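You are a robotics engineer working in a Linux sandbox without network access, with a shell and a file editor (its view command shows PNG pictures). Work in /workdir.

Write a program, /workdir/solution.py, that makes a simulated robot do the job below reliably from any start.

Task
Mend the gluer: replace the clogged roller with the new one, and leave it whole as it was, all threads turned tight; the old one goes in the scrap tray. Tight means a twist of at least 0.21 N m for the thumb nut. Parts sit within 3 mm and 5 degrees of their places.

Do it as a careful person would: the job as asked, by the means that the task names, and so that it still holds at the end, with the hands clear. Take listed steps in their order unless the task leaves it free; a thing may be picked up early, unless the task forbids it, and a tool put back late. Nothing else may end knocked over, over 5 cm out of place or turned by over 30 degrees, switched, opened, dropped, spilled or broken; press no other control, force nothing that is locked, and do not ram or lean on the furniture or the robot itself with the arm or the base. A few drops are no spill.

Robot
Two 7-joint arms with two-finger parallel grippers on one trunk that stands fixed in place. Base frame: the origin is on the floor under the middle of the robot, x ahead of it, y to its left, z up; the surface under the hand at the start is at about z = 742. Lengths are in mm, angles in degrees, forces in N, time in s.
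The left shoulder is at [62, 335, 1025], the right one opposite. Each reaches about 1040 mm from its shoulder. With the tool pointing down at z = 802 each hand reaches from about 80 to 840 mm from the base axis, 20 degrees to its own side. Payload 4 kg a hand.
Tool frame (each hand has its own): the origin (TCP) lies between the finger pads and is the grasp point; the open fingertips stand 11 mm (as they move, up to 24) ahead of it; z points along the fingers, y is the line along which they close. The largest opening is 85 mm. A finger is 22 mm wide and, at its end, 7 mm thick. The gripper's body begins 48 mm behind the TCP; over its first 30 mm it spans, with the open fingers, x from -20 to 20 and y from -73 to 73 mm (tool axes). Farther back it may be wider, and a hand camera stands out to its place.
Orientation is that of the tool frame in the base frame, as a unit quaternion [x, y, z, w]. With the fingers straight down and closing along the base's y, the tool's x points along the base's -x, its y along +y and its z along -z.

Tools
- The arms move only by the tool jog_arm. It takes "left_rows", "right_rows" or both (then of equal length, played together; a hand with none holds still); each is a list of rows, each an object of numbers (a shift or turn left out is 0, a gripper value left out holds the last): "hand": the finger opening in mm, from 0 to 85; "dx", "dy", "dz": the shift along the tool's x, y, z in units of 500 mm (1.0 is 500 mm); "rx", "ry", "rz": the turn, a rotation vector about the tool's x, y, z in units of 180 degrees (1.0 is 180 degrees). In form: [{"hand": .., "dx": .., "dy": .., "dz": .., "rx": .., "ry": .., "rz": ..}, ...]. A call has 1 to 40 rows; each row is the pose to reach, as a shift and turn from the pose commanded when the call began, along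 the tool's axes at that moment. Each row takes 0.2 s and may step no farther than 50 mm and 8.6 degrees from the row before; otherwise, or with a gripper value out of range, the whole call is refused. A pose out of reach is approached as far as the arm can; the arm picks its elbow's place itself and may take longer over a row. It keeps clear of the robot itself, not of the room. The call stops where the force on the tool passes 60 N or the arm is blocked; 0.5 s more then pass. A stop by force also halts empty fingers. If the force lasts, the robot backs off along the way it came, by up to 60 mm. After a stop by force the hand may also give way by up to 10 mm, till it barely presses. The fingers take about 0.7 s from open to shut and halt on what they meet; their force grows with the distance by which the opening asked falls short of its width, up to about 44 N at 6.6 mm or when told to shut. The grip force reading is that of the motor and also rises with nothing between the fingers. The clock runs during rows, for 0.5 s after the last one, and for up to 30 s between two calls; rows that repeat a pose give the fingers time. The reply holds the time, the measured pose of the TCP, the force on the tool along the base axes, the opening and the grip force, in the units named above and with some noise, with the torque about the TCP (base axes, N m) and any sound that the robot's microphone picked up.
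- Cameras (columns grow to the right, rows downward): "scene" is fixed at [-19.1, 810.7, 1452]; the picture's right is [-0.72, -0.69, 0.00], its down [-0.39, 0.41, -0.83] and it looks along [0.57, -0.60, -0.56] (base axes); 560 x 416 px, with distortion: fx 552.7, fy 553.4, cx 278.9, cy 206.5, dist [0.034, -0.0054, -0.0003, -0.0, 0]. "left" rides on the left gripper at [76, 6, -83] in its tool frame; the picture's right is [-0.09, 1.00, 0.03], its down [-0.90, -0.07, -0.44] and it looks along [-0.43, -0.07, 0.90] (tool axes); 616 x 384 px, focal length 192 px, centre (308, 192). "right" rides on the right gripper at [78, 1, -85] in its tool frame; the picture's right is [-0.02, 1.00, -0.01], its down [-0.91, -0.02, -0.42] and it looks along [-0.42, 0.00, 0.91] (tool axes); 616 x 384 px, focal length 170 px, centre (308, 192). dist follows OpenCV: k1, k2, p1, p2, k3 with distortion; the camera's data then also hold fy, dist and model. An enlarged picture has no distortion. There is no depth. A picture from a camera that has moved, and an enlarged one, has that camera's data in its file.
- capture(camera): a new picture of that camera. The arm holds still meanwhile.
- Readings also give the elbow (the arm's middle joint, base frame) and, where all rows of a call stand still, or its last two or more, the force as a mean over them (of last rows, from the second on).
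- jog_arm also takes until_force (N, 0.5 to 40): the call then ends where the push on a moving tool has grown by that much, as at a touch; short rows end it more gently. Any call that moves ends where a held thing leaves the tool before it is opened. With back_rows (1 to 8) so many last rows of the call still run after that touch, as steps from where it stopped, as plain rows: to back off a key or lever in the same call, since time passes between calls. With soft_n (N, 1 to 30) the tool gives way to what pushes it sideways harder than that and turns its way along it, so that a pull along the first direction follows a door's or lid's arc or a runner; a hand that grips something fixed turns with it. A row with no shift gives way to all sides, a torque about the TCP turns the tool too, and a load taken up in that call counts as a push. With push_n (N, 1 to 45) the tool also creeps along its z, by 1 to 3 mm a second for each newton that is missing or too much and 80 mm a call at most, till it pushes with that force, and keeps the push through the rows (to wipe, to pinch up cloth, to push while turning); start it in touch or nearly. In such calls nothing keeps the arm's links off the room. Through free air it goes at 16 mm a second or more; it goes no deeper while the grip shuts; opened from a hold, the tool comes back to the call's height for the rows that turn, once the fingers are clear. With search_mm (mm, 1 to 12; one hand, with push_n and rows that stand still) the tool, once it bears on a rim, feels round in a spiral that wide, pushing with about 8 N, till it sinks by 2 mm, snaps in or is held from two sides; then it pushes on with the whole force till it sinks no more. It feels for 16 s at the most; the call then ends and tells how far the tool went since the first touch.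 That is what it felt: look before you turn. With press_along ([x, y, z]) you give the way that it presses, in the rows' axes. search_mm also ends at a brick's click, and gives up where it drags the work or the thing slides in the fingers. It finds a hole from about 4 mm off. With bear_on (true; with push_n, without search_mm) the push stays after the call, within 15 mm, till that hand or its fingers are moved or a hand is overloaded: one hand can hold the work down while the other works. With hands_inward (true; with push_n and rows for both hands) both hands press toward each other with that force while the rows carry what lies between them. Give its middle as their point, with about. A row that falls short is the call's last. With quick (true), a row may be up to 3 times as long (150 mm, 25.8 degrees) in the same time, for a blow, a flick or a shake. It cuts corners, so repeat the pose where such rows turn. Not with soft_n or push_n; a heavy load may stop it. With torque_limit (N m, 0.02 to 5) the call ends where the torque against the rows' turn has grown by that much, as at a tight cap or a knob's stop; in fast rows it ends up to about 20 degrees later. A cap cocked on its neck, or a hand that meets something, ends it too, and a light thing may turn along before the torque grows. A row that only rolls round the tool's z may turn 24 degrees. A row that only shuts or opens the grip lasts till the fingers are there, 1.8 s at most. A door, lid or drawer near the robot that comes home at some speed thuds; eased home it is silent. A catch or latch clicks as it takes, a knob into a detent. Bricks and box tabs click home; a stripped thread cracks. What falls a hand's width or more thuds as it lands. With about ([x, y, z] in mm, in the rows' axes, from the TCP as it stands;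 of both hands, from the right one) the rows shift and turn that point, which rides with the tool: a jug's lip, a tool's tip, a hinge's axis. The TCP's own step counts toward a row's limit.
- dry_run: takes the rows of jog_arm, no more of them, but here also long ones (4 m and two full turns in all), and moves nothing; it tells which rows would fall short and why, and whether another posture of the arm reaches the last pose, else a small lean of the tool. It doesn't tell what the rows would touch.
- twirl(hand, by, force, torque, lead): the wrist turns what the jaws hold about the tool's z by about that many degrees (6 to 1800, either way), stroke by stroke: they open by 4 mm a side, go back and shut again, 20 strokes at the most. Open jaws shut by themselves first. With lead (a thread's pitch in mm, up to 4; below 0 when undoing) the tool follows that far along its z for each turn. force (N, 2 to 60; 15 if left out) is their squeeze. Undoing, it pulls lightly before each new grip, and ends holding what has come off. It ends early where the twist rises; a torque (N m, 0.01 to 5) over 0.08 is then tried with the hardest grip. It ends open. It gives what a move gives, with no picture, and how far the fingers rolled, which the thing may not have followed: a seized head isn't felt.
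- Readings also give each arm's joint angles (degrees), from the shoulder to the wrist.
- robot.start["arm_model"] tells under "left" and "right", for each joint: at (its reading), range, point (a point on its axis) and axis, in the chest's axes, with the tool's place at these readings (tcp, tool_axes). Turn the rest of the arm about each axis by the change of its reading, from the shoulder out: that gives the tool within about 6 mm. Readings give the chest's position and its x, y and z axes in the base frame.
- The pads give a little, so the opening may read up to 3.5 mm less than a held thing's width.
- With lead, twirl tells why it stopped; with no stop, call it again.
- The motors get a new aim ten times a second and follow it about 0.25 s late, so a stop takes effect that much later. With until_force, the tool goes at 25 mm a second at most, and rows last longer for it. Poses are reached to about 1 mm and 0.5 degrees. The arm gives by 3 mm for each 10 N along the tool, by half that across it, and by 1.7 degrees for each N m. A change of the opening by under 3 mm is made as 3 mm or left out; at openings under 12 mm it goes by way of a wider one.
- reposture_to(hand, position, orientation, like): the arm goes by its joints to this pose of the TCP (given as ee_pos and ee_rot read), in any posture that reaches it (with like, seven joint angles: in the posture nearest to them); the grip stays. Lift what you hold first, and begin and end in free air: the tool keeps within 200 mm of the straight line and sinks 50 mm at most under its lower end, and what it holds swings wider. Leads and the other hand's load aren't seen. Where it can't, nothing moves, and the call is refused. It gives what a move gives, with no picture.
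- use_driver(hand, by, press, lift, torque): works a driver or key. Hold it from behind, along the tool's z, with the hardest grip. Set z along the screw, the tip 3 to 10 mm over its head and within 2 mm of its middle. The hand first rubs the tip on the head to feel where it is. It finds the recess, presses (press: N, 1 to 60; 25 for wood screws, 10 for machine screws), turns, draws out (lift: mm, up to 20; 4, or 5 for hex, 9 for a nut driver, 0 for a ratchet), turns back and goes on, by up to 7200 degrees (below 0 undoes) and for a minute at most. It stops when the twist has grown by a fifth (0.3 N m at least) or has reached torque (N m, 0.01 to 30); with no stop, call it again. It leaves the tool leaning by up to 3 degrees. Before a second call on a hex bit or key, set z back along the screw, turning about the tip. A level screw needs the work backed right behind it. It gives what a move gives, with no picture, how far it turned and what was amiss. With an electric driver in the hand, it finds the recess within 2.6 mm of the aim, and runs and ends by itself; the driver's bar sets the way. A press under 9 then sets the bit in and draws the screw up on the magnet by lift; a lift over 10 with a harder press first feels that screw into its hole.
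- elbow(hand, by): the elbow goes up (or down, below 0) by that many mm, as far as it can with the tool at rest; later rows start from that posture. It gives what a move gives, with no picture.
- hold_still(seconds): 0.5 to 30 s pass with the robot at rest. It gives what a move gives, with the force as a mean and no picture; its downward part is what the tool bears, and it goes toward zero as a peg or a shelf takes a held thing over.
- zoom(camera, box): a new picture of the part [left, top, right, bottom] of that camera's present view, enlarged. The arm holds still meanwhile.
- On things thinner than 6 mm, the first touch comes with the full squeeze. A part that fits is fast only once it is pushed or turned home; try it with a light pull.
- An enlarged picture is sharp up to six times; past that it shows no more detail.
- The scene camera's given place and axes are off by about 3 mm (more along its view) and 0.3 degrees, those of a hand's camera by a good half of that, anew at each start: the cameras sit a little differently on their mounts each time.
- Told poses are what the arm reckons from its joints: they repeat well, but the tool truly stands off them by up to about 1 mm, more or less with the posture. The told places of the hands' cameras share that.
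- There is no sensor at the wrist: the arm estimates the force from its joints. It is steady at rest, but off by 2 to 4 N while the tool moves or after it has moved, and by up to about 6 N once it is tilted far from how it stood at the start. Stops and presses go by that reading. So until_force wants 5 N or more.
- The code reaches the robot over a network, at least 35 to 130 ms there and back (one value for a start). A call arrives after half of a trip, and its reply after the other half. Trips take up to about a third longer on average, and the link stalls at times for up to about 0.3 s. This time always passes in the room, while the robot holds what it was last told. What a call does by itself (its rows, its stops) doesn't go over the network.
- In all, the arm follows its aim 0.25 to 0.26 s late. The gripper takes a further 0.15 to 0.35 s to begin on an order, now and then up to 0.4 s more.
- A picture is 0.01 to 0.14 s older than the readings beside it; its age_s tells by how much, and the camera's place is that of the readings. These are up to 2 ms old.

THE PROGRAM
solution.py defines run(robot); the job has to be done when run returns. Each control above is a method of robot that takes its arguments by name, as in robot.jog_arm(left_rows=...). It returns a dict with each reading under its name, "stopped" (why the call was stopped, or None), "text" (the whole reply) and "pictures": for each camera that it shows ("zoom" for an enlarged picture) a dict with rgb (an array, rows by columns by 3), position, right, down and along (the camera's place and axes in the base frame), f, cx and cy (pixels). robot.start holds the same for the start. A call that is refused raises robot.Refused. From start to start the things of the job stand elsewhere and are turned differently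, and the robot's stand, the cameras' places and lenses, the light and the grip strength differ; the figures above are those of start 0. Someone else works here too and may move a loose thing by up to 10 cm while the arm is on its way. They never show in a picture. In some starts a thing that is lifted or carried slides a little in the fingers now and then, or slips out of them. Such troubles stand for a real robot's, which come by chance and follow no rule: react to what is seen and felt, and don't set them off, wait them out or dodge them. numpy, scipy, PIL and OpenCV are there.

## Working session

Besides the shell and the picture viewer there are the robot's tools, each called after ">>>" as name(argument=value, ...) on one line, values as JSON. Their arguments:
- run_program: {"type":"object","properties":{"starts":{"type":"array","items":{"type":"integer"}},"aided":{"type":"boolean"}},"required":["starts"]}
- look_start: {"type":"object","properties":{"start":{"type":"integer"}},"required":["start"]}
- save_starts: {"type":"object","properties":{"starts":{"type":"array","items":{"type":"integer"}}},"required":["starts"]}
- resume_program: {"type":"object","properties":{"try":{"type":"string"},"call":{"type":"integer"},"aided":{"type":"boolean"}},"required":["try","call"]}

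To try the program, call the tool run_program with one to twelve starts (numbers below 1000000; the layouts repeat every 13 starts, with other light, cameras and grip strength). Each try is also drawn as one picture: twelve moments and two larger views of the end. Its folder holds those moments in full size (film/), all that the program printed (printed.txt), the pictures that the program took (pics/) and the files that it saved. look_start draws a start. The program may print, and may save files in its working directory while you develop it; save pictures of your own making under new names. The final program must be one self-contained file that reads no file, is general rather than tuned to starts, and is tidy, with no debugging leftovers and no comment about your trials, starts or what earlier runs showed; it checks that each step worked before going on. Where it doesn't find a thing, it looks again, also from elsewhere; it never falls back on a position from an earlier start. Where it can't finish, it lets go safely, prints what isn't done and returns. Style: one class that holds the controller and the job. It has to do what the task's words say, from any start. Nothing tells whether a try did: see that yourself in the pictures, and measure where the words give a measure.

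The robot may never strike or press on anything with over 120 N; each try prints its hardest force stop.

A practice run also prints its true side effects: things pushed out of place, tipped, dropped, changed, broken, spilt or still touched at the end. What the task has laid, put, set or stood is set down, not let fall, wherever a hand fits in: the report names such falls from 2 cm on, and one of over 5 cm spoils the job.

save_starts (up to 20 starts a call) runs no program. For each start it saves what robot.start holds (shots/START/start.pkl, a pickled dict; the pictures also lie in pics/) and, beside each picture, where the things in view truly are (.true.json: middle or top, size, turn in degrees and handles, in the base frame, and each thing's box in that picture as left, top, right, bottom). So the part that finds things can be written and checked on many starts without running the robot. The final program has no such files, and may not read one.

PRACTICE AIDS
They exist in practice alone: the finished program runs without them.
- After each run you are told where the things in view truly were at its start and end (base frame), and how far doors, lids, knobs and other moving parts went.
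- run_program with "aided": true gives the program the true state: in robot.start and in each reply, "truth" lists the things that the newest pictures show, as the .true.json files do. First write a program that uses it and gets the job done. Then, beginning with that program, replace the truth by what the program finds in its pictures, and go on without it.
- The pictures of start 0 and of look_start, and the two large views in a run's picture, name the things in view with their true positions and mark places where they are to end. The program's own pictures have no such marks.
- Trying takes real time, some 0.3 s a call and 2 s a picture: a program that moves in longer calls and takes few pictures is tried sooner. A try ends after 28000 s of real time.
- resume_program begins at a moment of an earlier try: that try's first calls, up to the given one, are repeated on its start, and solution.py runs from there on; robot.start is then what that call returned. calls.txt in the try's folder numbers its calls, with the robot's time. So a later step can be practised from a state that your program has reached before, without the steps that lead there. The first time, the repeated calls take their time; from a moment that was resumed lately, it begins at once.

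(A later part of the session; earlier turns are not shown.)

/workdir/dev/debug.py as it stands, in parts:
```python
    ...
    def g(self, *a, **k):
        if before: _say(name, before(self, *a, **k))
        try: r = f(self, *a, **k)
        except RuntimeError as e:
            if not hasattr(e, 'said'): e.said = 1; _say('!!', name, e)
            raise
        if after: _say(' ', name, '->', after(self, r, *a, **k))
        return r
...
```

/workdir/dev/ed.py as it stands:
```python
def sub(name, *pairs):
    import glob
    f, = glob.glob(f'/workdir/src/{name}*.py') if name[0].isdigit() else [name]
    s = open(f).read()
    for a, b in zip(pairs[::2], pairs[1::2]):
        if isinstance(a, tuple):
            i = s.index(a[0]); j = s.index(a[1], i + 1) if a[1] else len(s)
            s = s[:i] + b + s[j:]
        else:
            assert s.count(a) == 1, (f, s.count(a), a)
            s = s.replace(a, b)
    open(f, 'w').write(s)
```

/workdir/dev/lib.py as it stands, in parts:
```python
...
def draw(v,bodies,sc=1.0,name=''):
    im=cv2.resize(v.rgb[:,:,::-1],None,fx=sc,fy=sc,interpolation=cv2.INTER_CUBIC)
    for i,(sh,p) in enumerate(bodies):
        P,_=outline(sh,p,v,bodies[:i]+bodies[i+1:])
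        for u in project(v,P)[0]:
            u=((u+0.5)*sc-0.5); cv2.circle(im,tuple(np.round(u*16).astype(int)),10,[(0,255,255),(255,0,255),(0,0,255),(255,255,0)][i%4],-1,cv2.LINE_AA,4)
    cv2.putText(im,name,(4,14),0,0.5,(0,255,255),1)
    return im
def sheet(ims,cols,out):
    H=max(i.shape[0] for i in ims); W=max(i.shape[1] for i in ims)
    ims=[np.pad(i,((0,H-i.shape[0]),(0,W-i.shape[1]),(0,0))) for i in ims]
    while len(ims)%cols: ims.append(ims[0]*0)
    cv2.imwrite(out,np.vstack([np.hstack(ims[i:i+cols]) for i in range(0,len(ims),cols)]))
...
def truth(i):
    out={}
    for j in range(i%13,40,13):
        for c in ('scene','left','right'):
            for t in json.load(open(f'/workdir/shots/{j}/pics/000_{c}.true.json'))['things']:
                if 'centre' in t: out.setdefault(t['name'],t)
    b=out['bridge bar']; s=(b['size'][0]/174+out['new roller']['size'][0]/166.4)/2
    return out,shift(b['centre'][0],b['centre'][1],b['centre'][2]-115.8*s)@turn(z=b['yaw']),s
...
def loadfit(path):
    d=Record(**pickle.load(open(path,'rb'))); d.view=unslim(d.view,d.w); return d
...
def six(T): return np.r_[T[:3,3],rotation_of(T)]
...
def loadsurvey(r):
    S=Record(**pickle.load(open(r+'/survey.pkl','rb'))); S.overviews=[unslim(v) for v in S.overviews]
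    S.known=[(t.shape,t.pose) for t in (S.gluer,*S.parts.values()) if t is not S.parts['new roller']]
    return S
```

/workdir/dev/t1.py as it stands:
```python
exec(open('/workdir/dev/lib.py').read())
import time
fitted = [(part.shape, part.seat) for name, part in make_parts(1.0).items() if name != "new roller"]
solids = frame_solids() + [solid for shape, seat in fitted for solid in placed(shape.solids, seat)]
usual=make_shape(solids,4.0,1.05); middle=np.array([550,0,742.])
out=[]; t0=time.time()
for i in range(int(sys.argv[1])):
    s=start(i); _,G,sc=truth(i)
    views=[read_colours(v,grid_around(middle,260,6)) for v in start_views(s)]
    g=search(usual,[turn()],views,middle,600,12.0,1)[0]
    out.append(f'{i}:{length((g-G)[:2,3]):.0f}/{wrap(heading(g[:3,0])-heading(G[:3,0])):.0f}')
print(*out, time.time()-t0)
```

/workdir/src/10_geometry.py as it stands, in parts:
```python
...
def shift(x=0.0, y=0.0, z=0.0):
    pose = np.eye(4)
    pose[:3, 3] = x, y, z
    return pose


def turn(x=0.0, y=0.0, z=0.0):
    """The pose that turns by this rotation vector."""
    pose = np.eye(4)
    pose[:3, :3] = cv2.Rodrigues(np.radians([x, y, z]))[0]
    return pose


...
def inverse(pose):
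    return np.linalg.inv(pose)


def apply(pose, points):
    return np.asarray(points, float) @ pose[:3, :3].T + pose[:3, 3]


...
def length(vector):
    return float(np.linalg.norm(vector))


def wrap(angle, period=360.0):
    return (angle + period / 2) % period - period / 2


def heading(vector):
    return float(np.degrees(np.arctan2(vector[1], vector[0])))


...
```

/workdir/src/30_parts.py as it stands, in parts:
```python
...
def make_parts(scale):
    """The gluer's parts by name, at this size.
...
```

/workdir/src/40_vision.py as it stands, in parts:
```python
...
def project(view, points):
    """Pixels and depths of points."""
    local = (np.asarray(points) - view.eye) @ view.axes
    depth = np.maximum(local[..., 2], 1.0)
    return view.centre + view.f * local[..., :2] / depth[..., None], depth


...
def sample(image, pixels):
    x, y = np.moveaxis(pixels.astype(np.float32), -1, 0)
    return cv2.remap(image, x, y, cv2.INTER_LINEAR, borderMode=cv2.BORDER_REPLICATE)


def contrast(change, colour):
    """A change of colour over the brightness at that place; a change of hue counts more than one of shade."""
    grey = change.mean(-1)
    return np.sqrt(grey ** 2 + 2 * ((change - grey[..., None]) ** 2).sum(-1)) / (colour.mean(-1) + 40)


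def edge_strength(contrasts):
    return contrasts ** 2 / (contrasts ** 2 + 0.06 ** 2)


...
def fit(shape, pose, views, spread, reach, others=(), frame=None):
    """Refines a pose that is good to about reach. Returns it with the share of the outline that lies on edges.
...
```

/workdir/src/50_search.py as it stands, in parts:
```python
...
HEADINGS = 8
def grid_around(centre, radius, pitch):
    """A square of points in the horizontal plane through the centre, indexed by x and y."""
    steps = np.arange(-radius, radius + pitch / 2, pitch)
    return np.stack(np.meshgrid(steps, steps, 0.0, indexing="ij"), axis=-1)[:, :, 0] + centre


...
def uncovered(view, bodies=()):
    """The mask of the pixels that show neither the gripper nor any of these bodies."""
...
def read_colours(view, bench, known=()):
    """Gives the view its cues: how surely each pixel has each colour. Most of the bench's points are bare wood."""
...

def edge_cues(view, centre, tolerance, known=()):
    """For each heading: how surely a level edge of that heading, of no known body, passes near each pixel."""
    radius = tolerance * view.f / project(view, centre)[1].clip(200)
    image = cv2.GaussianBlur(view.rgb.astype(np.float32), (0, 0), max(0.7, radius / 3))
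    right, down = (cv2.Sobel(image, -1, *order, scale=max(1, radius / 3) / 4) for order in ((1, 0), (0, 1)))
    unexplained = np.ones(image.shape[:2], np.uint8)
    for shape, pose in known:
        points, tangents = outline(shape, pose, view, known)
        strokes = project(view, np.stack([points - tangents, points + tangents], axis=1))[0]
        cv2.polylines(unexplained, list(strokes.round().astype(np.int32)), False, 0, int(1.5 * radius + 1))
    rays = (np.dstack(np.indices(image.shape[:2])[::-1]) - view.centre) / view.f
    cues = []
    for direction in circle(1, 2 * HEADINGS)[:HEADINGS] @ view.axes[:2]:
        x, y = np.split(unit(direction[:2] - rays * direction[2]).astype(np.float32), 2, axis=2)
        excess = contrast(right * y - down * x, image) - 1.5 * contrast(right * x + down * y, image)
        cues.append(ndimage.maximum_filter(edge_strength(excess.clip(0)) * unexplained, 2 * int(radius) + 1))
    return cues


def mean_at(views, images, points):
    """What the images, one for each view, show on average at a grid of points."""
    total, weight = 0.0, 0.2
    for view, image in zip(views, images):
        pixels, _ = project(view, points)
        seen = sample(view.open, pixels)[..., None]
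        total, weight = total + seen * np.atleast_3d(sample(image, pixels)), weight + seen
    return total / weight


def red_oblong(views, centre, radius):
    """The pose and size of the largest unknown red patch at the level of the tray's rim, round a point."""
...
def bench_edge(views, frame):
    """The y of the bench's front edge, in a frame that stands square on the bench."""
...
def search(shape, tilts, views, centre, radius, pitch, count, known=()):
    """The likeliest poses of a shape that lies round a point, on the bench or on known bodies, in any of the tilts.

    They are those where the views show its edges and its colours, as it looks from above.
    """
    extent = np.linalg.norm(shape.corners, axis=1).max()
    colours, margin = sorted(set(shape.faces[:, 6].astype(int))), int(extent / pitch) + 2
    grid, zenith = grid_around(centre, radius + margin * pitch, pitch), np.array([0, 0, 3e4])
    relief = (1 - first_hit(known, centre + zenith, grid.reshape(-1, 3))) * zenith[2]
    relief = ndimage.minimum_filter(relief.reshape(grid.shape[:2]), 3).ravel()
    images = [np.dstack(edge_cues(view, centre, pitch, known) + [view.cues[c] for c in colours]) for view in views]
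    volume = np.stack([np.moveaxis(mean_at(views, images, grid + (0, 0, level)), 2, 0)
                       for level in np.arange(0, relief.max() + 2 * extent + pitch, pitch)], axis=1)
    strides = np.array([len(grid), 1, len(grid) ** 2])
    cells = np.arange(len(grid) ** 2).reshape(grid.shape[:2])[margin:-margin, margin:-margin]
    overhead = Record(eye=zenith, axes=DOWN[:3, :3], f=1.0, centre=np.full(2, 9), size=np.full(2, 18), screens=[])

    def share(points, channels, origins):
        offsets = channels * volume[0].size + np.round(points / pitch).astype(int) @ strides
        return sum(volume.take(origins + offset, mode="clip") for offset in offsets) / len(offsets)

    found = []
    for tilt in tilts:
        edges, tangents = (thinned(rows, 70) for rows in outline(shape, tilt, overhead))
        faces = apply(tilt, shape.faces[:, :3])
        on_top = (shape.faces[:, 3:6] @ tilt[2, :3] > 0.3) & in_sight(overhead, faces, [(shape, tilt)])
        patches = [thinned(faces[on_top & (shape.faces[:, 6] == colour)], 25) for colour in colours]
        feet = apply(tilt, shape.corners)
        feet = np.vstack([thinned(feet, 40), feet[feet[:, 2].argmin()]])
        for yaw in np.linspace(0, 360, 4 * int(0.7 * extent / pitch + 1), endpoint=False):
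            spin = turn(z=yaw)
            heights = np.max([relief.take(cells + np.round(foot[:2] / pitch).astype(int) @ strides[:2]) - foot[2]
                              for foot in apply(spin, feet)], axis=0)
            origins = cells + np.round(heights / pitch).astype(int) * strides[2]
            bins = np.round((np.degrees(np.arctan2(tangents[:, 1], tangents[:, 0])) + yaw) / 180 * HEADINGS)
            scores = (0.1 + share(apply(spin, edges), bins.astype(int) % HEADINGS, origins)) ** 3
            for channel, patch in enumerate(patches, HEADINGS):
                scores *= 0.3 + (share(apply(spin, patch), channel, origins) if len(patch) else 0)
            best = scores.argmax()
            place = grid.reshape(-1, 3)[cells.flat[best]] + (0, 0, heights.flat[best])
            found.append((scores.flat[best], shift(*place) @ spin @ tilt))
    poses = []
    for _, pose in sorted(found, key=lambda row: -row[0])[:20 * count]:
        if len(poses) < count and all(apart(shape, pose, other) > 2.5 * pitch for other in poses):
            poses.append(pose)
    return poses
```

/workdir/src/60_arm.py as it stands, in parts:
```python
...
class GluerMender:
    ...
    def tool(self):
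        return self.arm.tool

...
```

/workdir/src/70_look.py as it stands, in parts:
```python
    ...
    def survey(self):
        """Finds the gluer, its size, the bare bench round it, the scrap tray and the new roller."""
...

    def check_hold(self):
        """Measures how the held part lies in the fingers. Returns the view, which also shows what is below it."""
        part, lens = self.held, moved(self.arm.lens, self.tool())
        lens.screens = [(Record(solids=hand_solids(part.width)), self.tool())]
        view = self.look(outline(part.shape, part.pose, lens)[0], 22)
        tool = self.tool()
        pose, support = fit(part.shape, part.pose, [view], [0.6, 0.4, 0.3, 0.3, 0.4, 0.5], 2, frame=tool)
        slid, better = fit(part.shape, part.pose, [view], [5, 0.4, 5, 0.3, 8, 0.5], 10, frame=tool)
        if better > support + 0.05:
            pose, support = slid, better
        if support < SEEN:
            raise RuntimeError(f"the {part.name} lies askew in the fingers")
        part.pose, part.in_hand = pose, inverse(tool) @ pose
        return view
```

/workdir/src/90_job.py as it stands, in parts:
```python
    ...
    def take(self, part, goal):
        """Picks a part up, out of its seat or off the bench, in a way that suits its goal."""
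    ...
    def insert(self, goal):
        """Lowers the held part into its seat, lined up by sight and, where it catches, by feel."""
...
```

```bash
cd /workdir && python - <<'EOF'
import sys; sys.path.insert(0,'/workdir/dev')
from ed import sub
sub('50','2 * extent + pitch, pitch)], axis=1)','2 * extent + pitch, pitch)], axis=1).copy()')
EOF
timeout 100 python -m cProfile -s tottime dev/t1.py 2 | head -14 | cut -c1-150; timeout 400 python dev/t1.py 40
```

```text
0:9/0 1:16/-1 2.6153130531311035
         1870496 function calls (1854199 primitive calls) in 3.659 seconds

   Ordered by: internal time

   ncalls  tottime  percall  cumtime  percall filename:lineno(function)
    19167    1.233    0.000    1.233    0.000 {method 'reduce' of 'numpy.ufunc' objects}
        6    0.206    0.034    1.505    0.251 solution.py:594(edge_cues)
      408    0.150    0.000    0.150    0.000 {remap}
    22854    0.142    0.000    0.142    0.000 {method 'take' of 'numpy.ndarray' objects}
      100    0.130    0.001    0.130    0.001 {built-in method scipy.ndimage._nd_image.min_or_max_filter1d}
        6    0.129    0.021    0.293    0.049 solution.py:571(read_colours)
       96    0.082    0.001    0.932    0.010 solution.py:418(contrast)
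      262    0.061    0.000    0.061    0.000 solution.py:376(project)
0:9/0 1:16/-1 2:8/1 3:14/-2 4:17/-2 5:2/-1 6:5/-4 7:5/-0 8:9/1 9:2/2 10:3/-6 11:4/-0 12:3/-4 13:9/0 14:4/-1 15:4/1 16:14/-2 17:13/-2 18:2/-1 19:5/4 20:5/-0 21:9/1 22:10/2 23:14/-6 24:4/-0 25:3/-4 26:3/0 27:4/-1 28:8/1 29:6/-2 30:1/-2 31:2/-1 32:7/4 33:5/-0 34:9/1 35:10/2 36:14/-6 37:4/-0 38:3/4 39:3/0 49.88825535774231
```

```bash
cd /workdir && cat > dev/t6.py <<'EOF'
exec(open('/workdir/dev/lib.py').read())
import time
ims=[]
for r in ['013_start0','015_start1','013_start2','015_start3','012_start4','015_start5','015_start6','013_start7','015_start8','015_start9','015_start10','015_start11','015_start12']:
    S=loadsurvey('/workdir/runs/'+r); G=S.gluer.pose; i=int(r[9:])
    for v in S.overviews: v.open=uncovered(v)
    e=bench_edge(S.overviews,G)
    grid=apply(G,grid_around((0,e+560,0),560,5.0)[:,:int((150-e)/5)])
    views=[read_colours(v,grid,S.known) for v in S.overviews]
    t=truth(i)[0]['new roller']; p=make_parts(S.gluer.scale)['new roller']; t0=time.time()
    gs=search(p.shape,[turn()],views,G[:3,3],500,6.0,3,S.known)
    tr=red_oblong(views,G[:3,3],600)
    print(r,e,[f"{length(g[:2,3]-t['centre'][:2]):.0f}/{wrap(heading(g[:3,0])-t['yaw'],180):.0f}" for g in gs],'%.1f'%(time.time()-t0),(tr[0]-S.tray.pose)[:2,3].round(),np.round(tr[1]))
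    a=[]
    for v in views:
        px=project(v,grid)[0]; a.append(np.dstack([sample(v.wood,px)*0,sample(v.wood,px),sample(v.unknown-v.wood,px)]))
    ims.append(cv2.resize((np.sum(a,axis=0)*100).clip(0,255).astype(np.uint8).transpose(1,0,2)[::-1],None,fx=2,fy=2))
sheet(ims,3,'/workdir/v/a.png')
EOF
timeout 500 python dev/t6.py
```

```text
013_start0 -226.0 ['451/81', '330/-81', '456/-90'] 3.3 [-6.  4.] [234. 135.]
015_start1 -226.0 ['487/-13', '492/-4', '496/86'] 3.5 [-10.  -1.] [230. 151.]
013_start2 -494.0 ['390/-60', '406/-76', '358/79'] 3.5 [-6.  4.] [244. 129.]
015_start3 -226.0 ['436/53', '475/-1', '525/80'] 3.3 [-2.  2.] [229. 135.]
012_start4 -226.0 ['318/-56', '300/-47', '310/-47'] 3.3 [-9. -8.] [254. 130.]
015_start5 -508.0 ['336/-30', '313/43', '323/-38'] 3.5 [-3.  7.] [228. 121.]
015_start6 -582.0 ['64/-86', '54/-77', '624/-53'] 3.3 [-11.   2.] [247. 140.]
013_start7 -222.0 ['351/78', '394/41', '345/86'] 3.6 [-4.  6.] [254. 130.]
015_start8 -228.0 ['377/-80', '371/-71', '381/-62'] 3.3 [-10.   6.] [240. 148.]
015_start9 -224.0 ['296/-16', '318/-16', '268/-32'] 3.7 [-7. -1.] [242. 140.]
015_start10 -470.0 ['354/-53', '366/-44', '363/-53'] 3.5 [-3.  4.] [242. 123.]
015_start11 -222.0 ['634/81', '446/48', '638/89'] 3.8 [-8.  8.] [244. 130.]
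015_start12 -408.0 ['206/15', '237/51', '239/42'] 3.5 [-3.  6.] [248. 130.]
```

View /workdir/v/a.png

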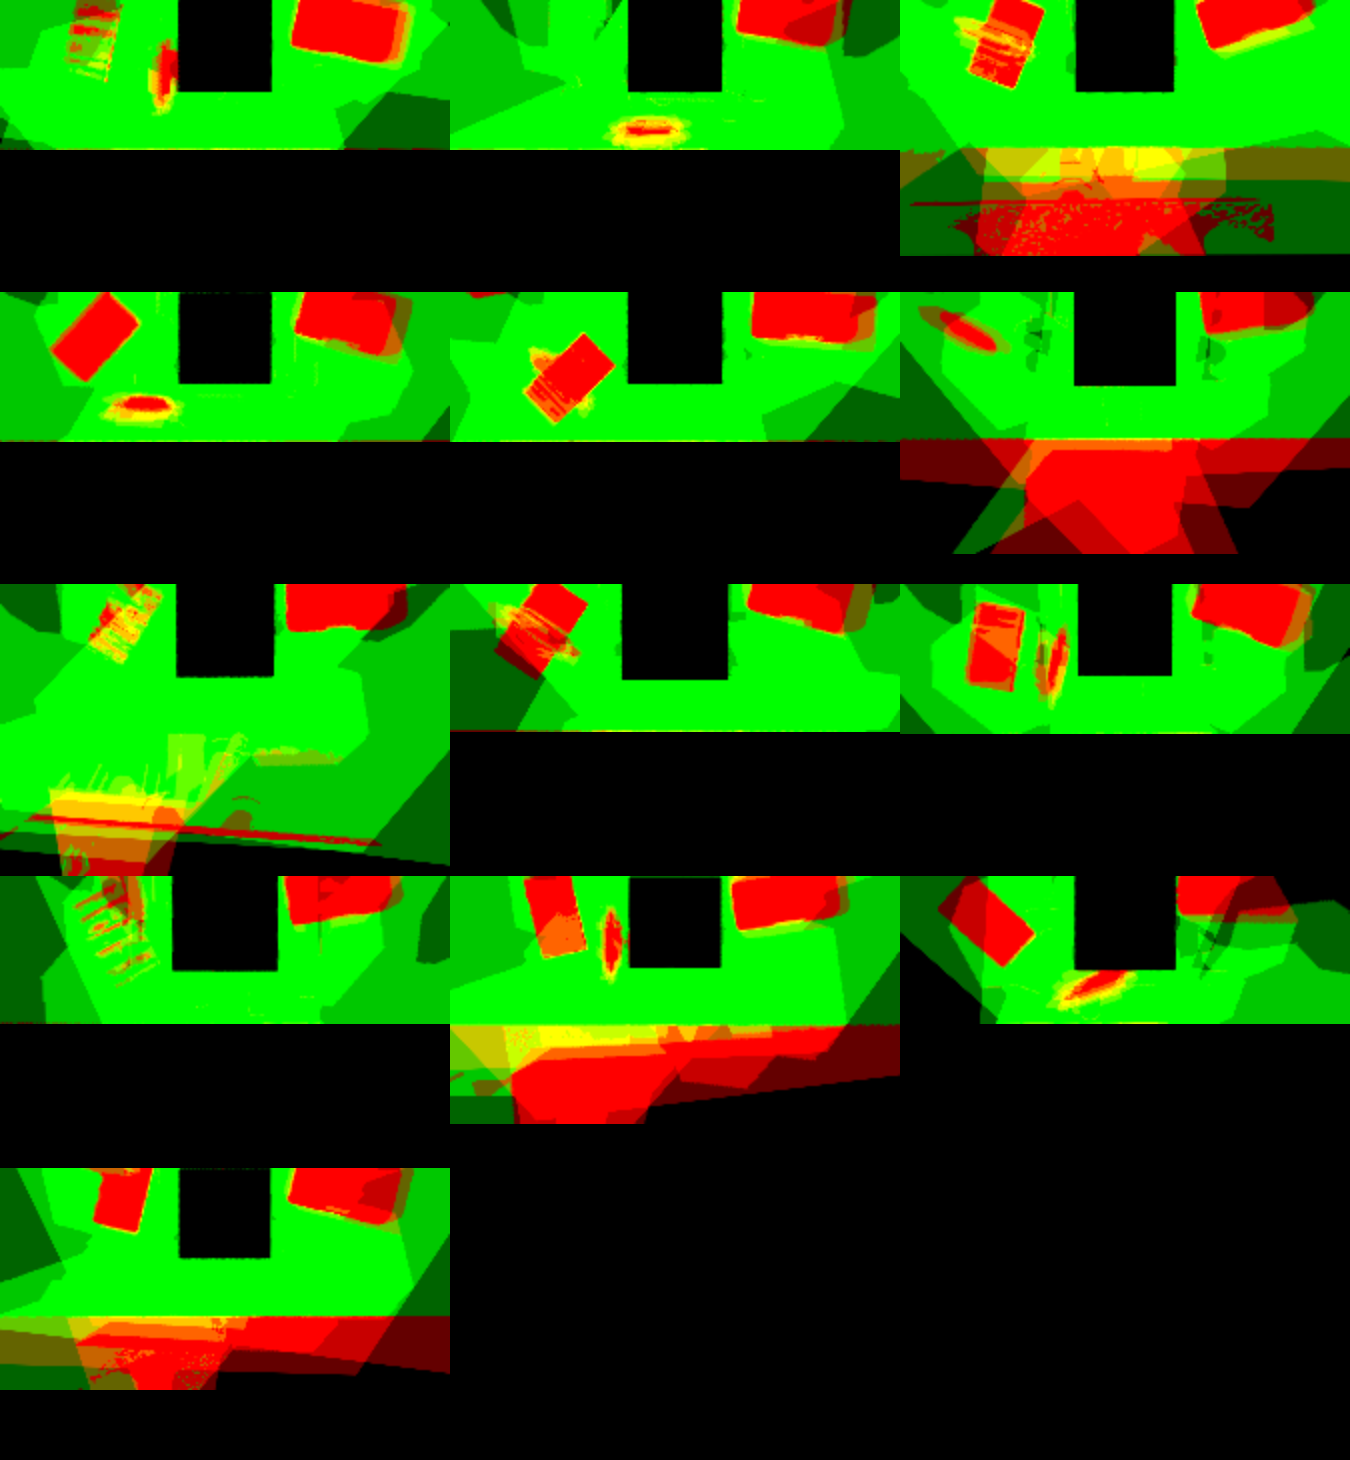

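```bash
cd /workdir && python - <<'EOF'
import sys; sys.path.insert(0,'/workdir/dev')
from ed import sub
sub('50',('def bench_edge','def thinned'),
'''def bench_edge(views, frame):
    """The y of the bench's front edge, in a frame that stands square on it: there all views have a long edge."""
    strip, total, weight = grid_around((0, -400, 0), 300, 2.0), 0.0, 200.0
    for view in views:
        pixels, _ = project(view, apply(frame, strip))
        image, seen = sample(view.smooth, pixels), sample(uncovered(view), pixels)[:, 2:-2]
        total = total + (seen * edge_strength(contrast(image[:, 4:] - image[:, :-4], image[:, 2:-2]) / 3)).sum(0)
        weight = weight + seen.sum(0)
    return strip[0, 2 + np.argmax(total / weight), 1]


''',
'''        cues.append(ndimage.maximum_filter(edge_strength(excess.clip(0)) * unexplained, 2 * int(radius) + 1))
''','''        near = ndimage.maximum_filter(edge_strength(excess.clip(0)) * unexplained, 2 * int(radius) + 1)
        cues.append(near - cv2.GaussianBlur(near, (0, 0), 5 * radius))
''',
'''"""For each heading: how surely a level edge of that heading, of no known body, passes near each pixel."""''',
'''"""For each heading: how far beyond chance a level edge of that heading, of no known body, is near each pixel."""''',
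'(0.1 + share(apply(spin, edges), bins.astype(int) % HEADINGS, origins)) ** 3','share(apply(spin, edges), bins.astype(int) % HEADINGS, origins).clip(0.02) ** 2')
sub('40','''    grey = change.mean(-1)
    return np.sqrt(grey ** 2 + 2 * ((change - grey[..., None]) ** 2).sum(-1)) / (colour.mean(-1) + 40)
''','''    third = np.full(3, 1 / 3, np.float32)
    return np.sqrt(6 * (change ** 2 @ third) - 5 * (change @ third) ** 2) / (colour @ third + 40)
''')
EOF
timeout 500 python dev/t6.py; timeout 400 python dev/t1.py 40
```

```text
013_start0 -286.0 ['456/-90', '451/81', '461/-81'] 2.8 [-6.  4.] [234. 135.]
015_start1 -432.0 ['1/5', '5/-4', '487/-13'] 2.8 [-9. -2.] [231. 151.]
013_start2 -224.0 ['311/55', '324/47', '381/79'] 2.8 [-5.  4.] [245. 130.]
015_start3 -226.0 ['491/8', '496/17', '615/-37'] 2.6 [-2.  2.] [229. 135.]
012_start4 -226.0 ['4/-2', '381/-56', '4/-11'] 2.8 [-9. -8.] [254. 130.]
015_start5 -330.0 ['417/84', '411/-88', '332/35'] 2.9 [-3.  7.] [228. 121.]
015_start6 -226.0 ['212/13', '24/4', '215/21'] 2.8 [-11.   1.] [246. 140.]
013_start7 -222.0 ['409/34', '399/41', '392/48'] 3.0 [-4.  6.] [254. 130.]
015_start8 -226.0 ['371/-71', '381/-62', '377/-80'] 3.1 [-10.   6.] [240. 148.]
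015_start9 -224.0 ['314/-40', '311/-49', '299/-16'] 3.0 [-7. -1.] [242. 140.]
015_start10 -334.0 ['354/-53', '327/46', '326/-26'] 2.8 [-3.  4.] [242. 123.]
015_start11 -222.0 ['2/-1', '546/-9', '9/7'] 3.0 [-8.  8.] [244. 130.]
015_start12 -226.0 ['237/51', '206/15', '239/42'] 2.7 [-3.  6.] [248. 130.]
0:9/0 1:4/-1 2:8/1 3:14/-2 4:17/-2 5:10/-1 6:5/-4 7:5/-0 8:9/1 9:10/2 10:3/-6 11:4/-0 12:3/-4 13:3/0 14:4/-1 15:4/1 16:14/-2 17:13/-2 18:2/-1 19:5/4 20:5/-0 21:9/1 22:10/2 23:14/-6 24:4/-0 25:3/-4 26:3/0 27:4/-1 28:8/1 29:6/-2 30:1/-2 31:2/-1 32:7/4 33:5/-0 34:9/1 35:10/2 36:3/-6 37:4/-0 38:3/4 39:9/0 38.023796796798706
```

```bash
cd /workdir && cat > dev/t7.py <<'EOF'
exec(open('/workdir/dev/lib.py').read())
for r in ['013_start0','015_start1','013_start2','015_start3','012_start4','015_start5','015_start6','013_start7','015_start8','015_start9','015_start10','015_start11','015_start12']:
    S=loadsurvey('/workdir/runs/'+r); G=S.gluer.pose; i=int(r[9:])
    strip, total, weight = grid_around((0, -400, 0), 300, 2.0), 0.0, 100.0
    for view in S.overviews:
        pixels, _ = project(view, apply(G, strip))
        image, seen = sample(view.smooth, pixels), sample(uncovered(view), pixels)[:, 2:-2,None]
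        total = total + (seen * np.log((image[:, 4:]+20)/(image[:, :-4]+20))).sum(0)
        weight = weight + seen.sum(0)
    pr=contrast(total/weight,np.zeros(3))*40; y=strip[0,2:-2,1]
    grid=apply(G,grid_around((0,-226+560,0),560,5.0)[:,:75])
    views=[read_colours(v,grid,S.known) for v in S.overviews]
    t=truth(i)[0]['new roller']; p=make_parts(S.gluer.scale)['new roller']
    gs=search(p.shape,[turn()],views,G[:3,3],500,6.0,3,S.known)
    print(r,'inner %.2f edge %.2f outer %.2f'%(pr[y>-212].max(),pr[abs(y+226)<8].max(),pr[y<-240].max()),[apply(inverse(G),g[:3,3]).round() for g in gs])
EOF
python dev/t7.py
```

```text
013_start0 inner 0.06 edge 0.54 outer 0.67 [array([-382.,  352.,   21.]), array([-382.,  346.,   21.]), array([-382.,  358.,   21.])]
015_start1 inner 0.09 edge 0.13 outer 0.31 [array([ -61., -169.,   21.]), array([ -61., -175.,   21.]), array([-166.,  301.,   21.])]
013_start2 inner 0.06 edge 0.32 outer 0.38 [array([-375.,  341.,   22.]), array([-381.,  353.,   22.]), array([-334.,  420.,   22.])]
015_start3 inner 0.08 edge 0.20 outer 0.17 [array([-374.,  322.,   21.]), array([-375.,  328.,   21.]), array([-269.,  477.,   21.])]
012_start4 inner 0.06 edge 0.22 outer 0.34 [array([-259.,  -64.,   21.]), array([-462.,  256.,   21.]), array([-265.,  -70.,   21.])]
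015_start5 inner 0.10 edge 0.26 outer 0.42 [array([-217.,  417.,   23.]), array([-235.,  417.,   23.]), array([-296.,  353.,   23.])]
015_start6 inner 0.06 edge 0.34 outer 0.13 [array([-182.,  305.,   22.]), array([-296.,  132.,   22.]), array([-153.,  291.,   22.])]
013_start7 inner 0.08 edge 0.35 outer 0.10 [array([-127.,  382.,   24.]), array([-126.,  370.,   24.]), array([-118.,  359.,   24.])]
015_start8 inner 0.06 edge 0.32 outer 0.47 [array([-263.,  298.,   21.]), array([-299.,  298.,   21.]), array([-263.,  304.,   21.])]
015_start9 inner 0.07 edge 0.43 outer 0.11 [array([-298.,  410.,   23.]), array([-286.,  409.,   23.]), array([-318.,  388.,   23.])]
015_start10 inner 0.05 edge 0.16 outer 0.33 [array([-198.,  332.,   20.]), array([-268.,  287.,   20.]), array([-309.,  267.,   20.])]
015_start11 inner 0.05 edge 0.37 outer 0.06 [array([ -75., -127.,   22.]), array([-387.,  320.,   22.]), array([ -76., -118.,   22.])]
015_start12 inner 0.06 edge 0.37 outer 0.16 [array([-228.,  367.,   20.]), array([-248.,  338.,   20.]), array([-216.,  366.,   20.])]
```

```bash
cd /workdir && python - <<'EOF'
import sys; sys.path.insert(0,'/workdir/dev')
from ed import sub
sub('50',('def bench_edge','def thinned'),
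'''def bench_edge(views, frame):
    """The y of the bench's front edge, in a frame that stands square on it: a long sharp edge that views agree on."""
    strip, sharpness = grid_around((0, -400, 0), 300, 2.0), []
    for view in views:
        pixels, _ = project(view, apply(frame, strip))
        image, seen = sample(view.smooth, pixels), sample(uncovered(view), pixels)[..., None]
        change = ndimage.correlate1d(image, [0.4, 0, 0, -1, 0, 0, 0, 1, 0, 0, -0.4], axis=1)
        sharpness.append(contrast((seen * change).sum(0) / (seen.sum(0) + 20), image.mean(0)))
    return strip[0, np.log(np.add(sharpness, 0.01)).sum(0).argmax(), 1]


''',
('def edge_cues','    image = cv2.Gauss'),
'''def search_cues(view, colours, radius, known):
    """How far each pixel stands out in lying within radius of a level edge of each heading, and in each colour.

    The edges of known bodies don't count.
    """
''',
'''5 * radius))
    return cues
''','''5 * radius))
    for colour in colours:
        cues.append(view.cues[colour] * (1 - 0.8 * ndimage.uniform_filter(view.cues[colour], int(30 * radius))))
    return np.dstack(cues)
''',
'[np.dstack(edge_cues(view, centre, pitch, known) + [view.cues[c] for c in colours]) for view in views]',
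'[search_cues(view, colours, pitch * view.f / length(view.eye - centre), known) for view in views]',
'total, weight = 0.0, 0.2','total, weight = 0.0, 0.15 * len(views)',
('        for yaw in np.linspace(0, 360','    poses = []'),
'''        best = np.zeros((3, *cells.shape))
        for yaw in np.linspace(0, 360, 4 * int(0.7 * extent / pitch + 1), endpoint=False):
            spin = turn(z=yaw)
            heights = np.max([relief.take(cells + np.round(foot[:2] / pitch).astype(int) @ strides[:2]) - foot[2]
                              for foot in apply(spin, feet)], axis=0)
            origins = cells + np.round(heights / pitch).astype(int) * strides[2]
            bins = np.round((np.degrees(np.arctan2(tangents[:, 1], tangents[:, 0])) + yaw) / 180 * HEADINGS)
            scores = share(apply(spin, edges), bins.astype(int) % HEADINGS, origins).clip(0) ** 2
            for channel, patch in enumerate(patches, HEADINGS):
                scores *= 0.2 + (share(apply(spin, patch), channel, origins) if len(patch) else 0)
            best = np.where(scores > best[0], [scores, heights, np.full_like(scores, yaw)], best)
        peaks = best[0] == ndimage.maximum_filter(best[0], 13)
        for score, height, yaw, cell in sorted(zip(*best[:, peaks], cells[peaks]))[-count:]:
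            found.append((score, shift(*grid.reshape(-1, 3)[cell]) @ shift(z=height) @ turn(z=yaw) @ tilt))
''')
sub('/workdir/dev/t6.py','search(p.shape,[turn()],views,G[:3,3],500,6.0,3,S.known)','search(p.shape,[turn()],views,apply(G,(0,-250,0)),500,6.0,3,S.known)')
EOF
timeout 500 python dev/t6.py; timeout 400 python dev/t1.py 40
```

```text
013_start0 -226.0 ['4/0', '272/81', '251/-72'] 2.6 [-6.  4.] [233. 132.]
015_start1 -224.0 ['1/5', '441/23', '463/14'] 2.8 [-10.  -1.] [227. 144.]
013_start2 -224.0 ['5/-3', '667/-43', '520/-43'] 2.8 [-5.  4.] [243. 127.]
015_start3 -234.0 ['6/-1', '348/-10', '192/-37'] 2.7 [-2.  2.] [227. 132.]
012_start4 -226.0 ['0/-2', '508/-47', '334/34'] 2.8 [ -8. -10.] [251. 128.]
015_start5 -330.0 ['17/-6', '725/-38', '121/-14'] 2.9 [-1.  8.] [222. 116.]
015_start6 -226.0 ['9/4', '641/-45', '460/-61'] 2.9 [-8.  6.] [237. 133.]
013_start7 -222.0 ['9/-4', '700/-86', '540/-79'] 2.9 [-3.  6.] [252. 129.]
015_start8 -226.0 ['4/1', '540/-8', '303/-62'] 2.6 [-9.  5.] [239. 146.]
015_start9 -224.0 ['589/-8', '140/-65', '417/1'] 2.8 [-7. -1.] [240. 136.]
015_start10 -322.0 ['4/1', '224/82', '347/10'] 2.6 [-2.  4.] [238. 121.]
015_start11 -222.0 ['2/-1', '334/73', '450/-58'] 2.7 [-15.  19.] [214. 127.]
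015_start12 -226.0 ['7/-3', '109/69', '659/87'] 2.6 [-1.  5.] [246. 122.]
0:3/0 1:4/-1 2:8/1 3:14/-2 4:17/-2 5:10/-1 6:5/-4 7:10/-0 8:9/1 9:2/2 10:3/-6 11:4/-0 12:3/-4 13:3/0 14:4/-1 15:4/1 16:14/-2 17:13/-2 18:2/-1 19:5/4 20:5/-0 21:9/1 22:10/2 23:14/-6 24:4/-0 25:3/-4 26:3/0 27:4/-1 28:8/1 29:6/-2 30:1/-2 31:2/-1 32:7/4 33:5/-0 34:9/1 35:10/2 36:14/-6 37:4/-0 38:3/4 39:3/0 38.22063946723938
```

```bash
cd /workdir && cat > dev/t7.py <<'EOF'
exec(open('/workdir/dev/lib.py').read())
np.set_printoptions(precision=3)
for r in sorted(glob.glob('/workdir/runs/015*/survey.pkl')):
    S=loadsurvey(r[:-11]); G=S.gluer.pose
    strip, sh = grid_around((0, -400, 0), 300, 2.0), []
    for view in S.overviews:
        pixels, _ = project(view, apply(G, strip))
        image, seen = sample(view.smooth, pixels), sample(uncovered(view), pixels)[..., None]
        change = ndimage.correlate1d(image, [0.4, 0, 0, -1, 0, 0, 0, 1, 0, 0, -0.4], axis=1)
        sh.append(contrast((seen * change).sum(0) / (seen.sum(0) + 20), image.mean(0)))
    sh=np.array(sh); y=strip[0,:,1]; m=sh.mean(0)
    print(r[14:-11],sh[:,y>-212].max(1),sh[:,abs(y+226)<8].max(1),'%.3f %.3f %.3f'%(m[y>-212].max(),m[abs(y+226)<8].max(),m[y<-240].max()))
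EOF
python dev/t7.py
```

```text
015_start1 [0.066 0.039 0.063 0.105 0.133 0.051] [0.162 0.107 0.126 0.125 0.08  0.08 ] 0.041 0.095 0.119
015_start10 [0.028 0.019 0.024 0.034 0.044 0.025] [0.088 0.062 0.09  0.057 0.046 0.075] 0.022 0.064 0.122
015_start11 [0.027 0.025 0.067 0.026 0.072 0.107] [0.14  0.109 0.391 0.282 0.204 0.377] 0.041 0.189 0.024
015_start12 [0.031 0.03  0.028 0.031 0.051 0.029] [0.233 0.176 0.202 0.145 0.203 0.141] 0.026 0.169 0.084
015_start3 [0.048 0.063 0.069 0.079 0.05  0.04 ] [0.145 0.158 0.141 0.123 0.08  0.086] 0.030 0.087 0.031
015_start5 [0.028 0.056 0.128 0.042 0.048 0.198] [0.121 0.163 0.123 0.159 0.215 0.106] 0.057 0.110 0.159
015_start6 [0.021 0.027 0.024 0.025 0.024 0.025] [0.161 0.163 0.219 0.272 0.142 0.144] 0.022 0.166 0.073
015_start8 [0.023 0.024 0.058 0.029 0.029 0.036] [0.162 0.184 0.166 0.206 0.165 0.172] 0.028 0.164 0.094
015_start9 [0.033 0.03  0.087 0.042 0.025 0.29 ] [0.176 0.218 0.213 0.28  0.201 0.351] 0.054 0.218 0.034
```

```bash
cd /workdir && cat > dev/t7.py <<'EOF'
exec(open('/workdir/dev/lib.py').read())
np.set_printoptions(precision=3)
for r in sorted(glob.glob('/workdir/runs/015*/survey.pkl')):
    S=loadsurvey(r[:-11]); G=S.gluer.pose; out=''
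    for L in (15,50):
        strip, sh = grid_around((0, -400, 0), 300, 2.0), []
        for view in S.overviews:
            pixels, _ = project(view, apply(G, strip))
            image, seen = cv2.blur(sample(view.smooth, pixels),(1,L)), cv2.erode(sample(uncovered(view,S.known), pixels),np.ones((L,9)))
            change = ndimage.correlate1d(image, [0.4, 0, 0, -1, 0, 0, 0, 1, 0, 0, -0.4], axis=1)
            sh.append((seen * contrast(change,image)).sum(0) / (seen.sum(0) + 20))
        sh=np.array(sh); y=strip[0,:,1]; m=np.median(sh,axis=0)
        out+=' | %.3f %.3f %.3f'%(m[y>-212].max(),m[abs(y+226)<8].max(),m[y<-240].max())
    print(r[14:-11],out)
EOF
python dev/t7.py
```

```text
015_start1  | 0.066 0.112 0.140 | 0.053 0.112 0.137
015_start10  | 0.030 0.095 0.113 | 0.027 0.081 0.104
015_start11  | 0.055 0.235 0.027 | 0.034 0.201 0.019
015_start12  | 0.029 0.189 0.193 | 0.025 0.144 0.134
015_start3  | 0.042 0.100 0.091 | 0.039 0.098 0.065
015_start5  | 0.039 0.125 0.197 | 0.036 0.122 0.194
015_start6  | 0.033 0.162 0.121 | 0.031 0.161 0.099
015_start8  | 0.033 0.173 0.127 | 0.033 0.164 0.109
015_start9  | 0.031 0.220 0.080 | 0.030 0.216 0.057
```

```bash
cd /workdir && python - <<'EOF'
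import sys; sys.path.insert(0,'/workdir/dev')
from ed import sub
sub('50',('def bench_edge','def thinned'),
'''def bench_edge(views, frame, known):
    """The y of the bench's front edge, in a frame that stands square on it: the first long sharp edge in most views."""
    strip, sharpness = grid_around((0, -400, 0), 300, 2.0), []
    for view in views:
        pixels, _ = project(view, apply(frame, strip))
        image = cv2.blur(sample(view.smooth, pixels), (1, 50))
        seen = cv2.erode(sample(uncovered(view, known), pixels), np.ones((50, 9)))
        change = ndimage.correlate1d(image, [0.4, 0, 0, -1, 0, 0, 0, 1, 0, 0, -0.4], axis=1)
        sharpness.append((seen * contrast(change, image)).sum(0) / (seen.sum(0) + 20))
    sharpness = np.median(sharpness, axis=0)
    return strip[0, np.flatnonzero(sharpness >= min(0.075, sharpness.max() / 2))[-1], 1]


''')
EOF
cat > dev/t8.py <<'EOF'
exec(open('/workdir/dev/lib.py').read())
import time
ims=[]; stats={}; t0=time.time()
for r in sorted(glob.glob('/workdir/runs/'+sys.argv[1])):
    parts=None; last=None
    for f in sorted(glob.glob(r+'/f*.pkl')):
        d=loadfit(f)
        if d.who!='check_hold' or d.name==last: last=None if d.who=='sight' else last; continue
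        last=d.name
        parts=parts or make_parts(d.scale); p=parts[d.name]; v=d.view; tool=v.tool
        pose,s0=fit(p.shape,d.pose,[v],[0.6,0.4,0.3,0.3,0.4,0.5],2,frame=tool)
        res=[]
        for x,z,a in product((0,-5,5,-10,10),(0,5),(0,)):
            fr=tool@shift(x,0,z)@turn(y=a)
            res.append(fit(p.shape,fr@inverse(tool)@d.pose,[v],[2,0.4,2,0.3,2,0.5],4,frame=fr))
        q,s1=max(res,key=lambda r:r[1]); m=six(inverse(tool)@q@inverse(d.pose)@tool)
        stats.setdefault(d.name.replace('left ','').replace('right ',''),[]).append(np.r_[s0,s1-s0,m[[0,2,4]]])
        if s1-s0>0.02 or s0<0.62:
            print(f[14:],d.name,'%.2f %.2f'%(s0,s1),m); ims.append(draw(v,[(p.shape,q)],0.65,f[14:]))
for k,a in stats.items(): print(k,len(a),np.median(a,axis=0),np.percentile(a,10,axis=0),np.percentile(a,90,axis=0))
print(time.time()-t0)
sheet(ims[:16],4,'/workdir/v/a.png')
EOF
timeout 560 python dev/t8.py '01[35]*'
```

```text
013_start0/f013.pkl pressure roller 0.57 0.77 [-2.59  0.17  1.91 -0.02  1.5  -0.15]
013_start2/f004.pkl right nut 0.79 0.82 [ 0.31  0.22  2.03 -0.06 -0.5  -0.  ]
013_start2/f010.pkl bridge 0.62 0.80 [ 0.17  0.35  6.01  0.13 -0.53  0.12]
013_start2/f018.pkl right spacer 0.61 0.61 [ 0.13  0.2  -0.09 -0.13  0.05  0.42]
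013_start2/f025.pkl left spacer 0.52 0.80 [ 1.81  0.23  1.15 -0.   -4.78  0.01]
015_start1/f012.pkl pressure roller 0.61 0.83 [-2.06 -0.16  0.71  0.02  1.07 -0.09]
015_start10/f006.pkl left nut 0.79 0.84 [ 0.04 -0.24 -2.83  0.02  0.48 -0.  ]
015_start10/f038.pkl right spacer 0.69 0.72 [ 0.98 -0.26  1.02 -0.06 -3.2  -0.09]
015_start3/f015.pkl right spacer 0.83 0.85 [ 0.33  0.02  1.18 -0.13 -2.86  0.13]
015_start6/f003.pkl right nut 0.82 0.84 [-0.14  0.04  1.92 -0.01 -0.12  0.  ]
015_start6/f021.pkl clogged roller 0.66 0.74 [ 0.58  0.23  3.56 -0.02  0.07 -0.22]
015_start6/f025.pkl new roller 0.55 0.70 [-0.42 -0.01  4.4   0.   -0.11  0.2 ]
015_start6/f030.pkl left spacer 0.77 0.82 [ 2.02 -0.03 -0.12  0.03 -4.17  0.17]
015_start8/f012.pkl pressure roller 0.61 0.76 [-0.38  0.05  3.91 -0.01  0.19  0.01]
015_start9/f018.pkl left spacer 0.32 0.77 [ 0.41 -0.1  15.81  0.15 -2.57  0.04]
nut 44 [ 0.81  0.    0.01  0.47 -0.38] [ 0.75  0.   -0.62 -0.17 -0.69] [0.84 0.01 0.61 1.31 0.53]
bridge 22 [ 0.83  0.    0.05  0.03 -0.01] [ 0.75 -0.   -0.5  -0.48 -0.36] [0.86 0.01 0.74 0.64 0.3 ]
pressure roller 21 [ 0.73  0.   -0.22  0.08  0.05] [ 0.61 -0.   -0.86 -0.33 -0.15] [0.77 0.15 0.35 0.71 0.41]
spacer 43 [ 0.77  0.    0.13  0.21 -0.08] [ 0.67 -0.   -0.63 -0.44 -2.26] [0.86 0.02 0.78 0.97 0.43]
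clogged roller 10 [ 0.68  0.    0.53 -0.42  0.27] [ 0.65  0.   -0.2  -0.82 -0.28] [0.72 0.03 0.96 0.53 0.56]
new roller 10 [ 0.67  0.   -0.01  0.12 -0.14] [ 0.62  0.   -0.51 -0.21 -0.49] [ 0.73  0.03  0.4   0.89 -0.05]
29.35531735420227
```

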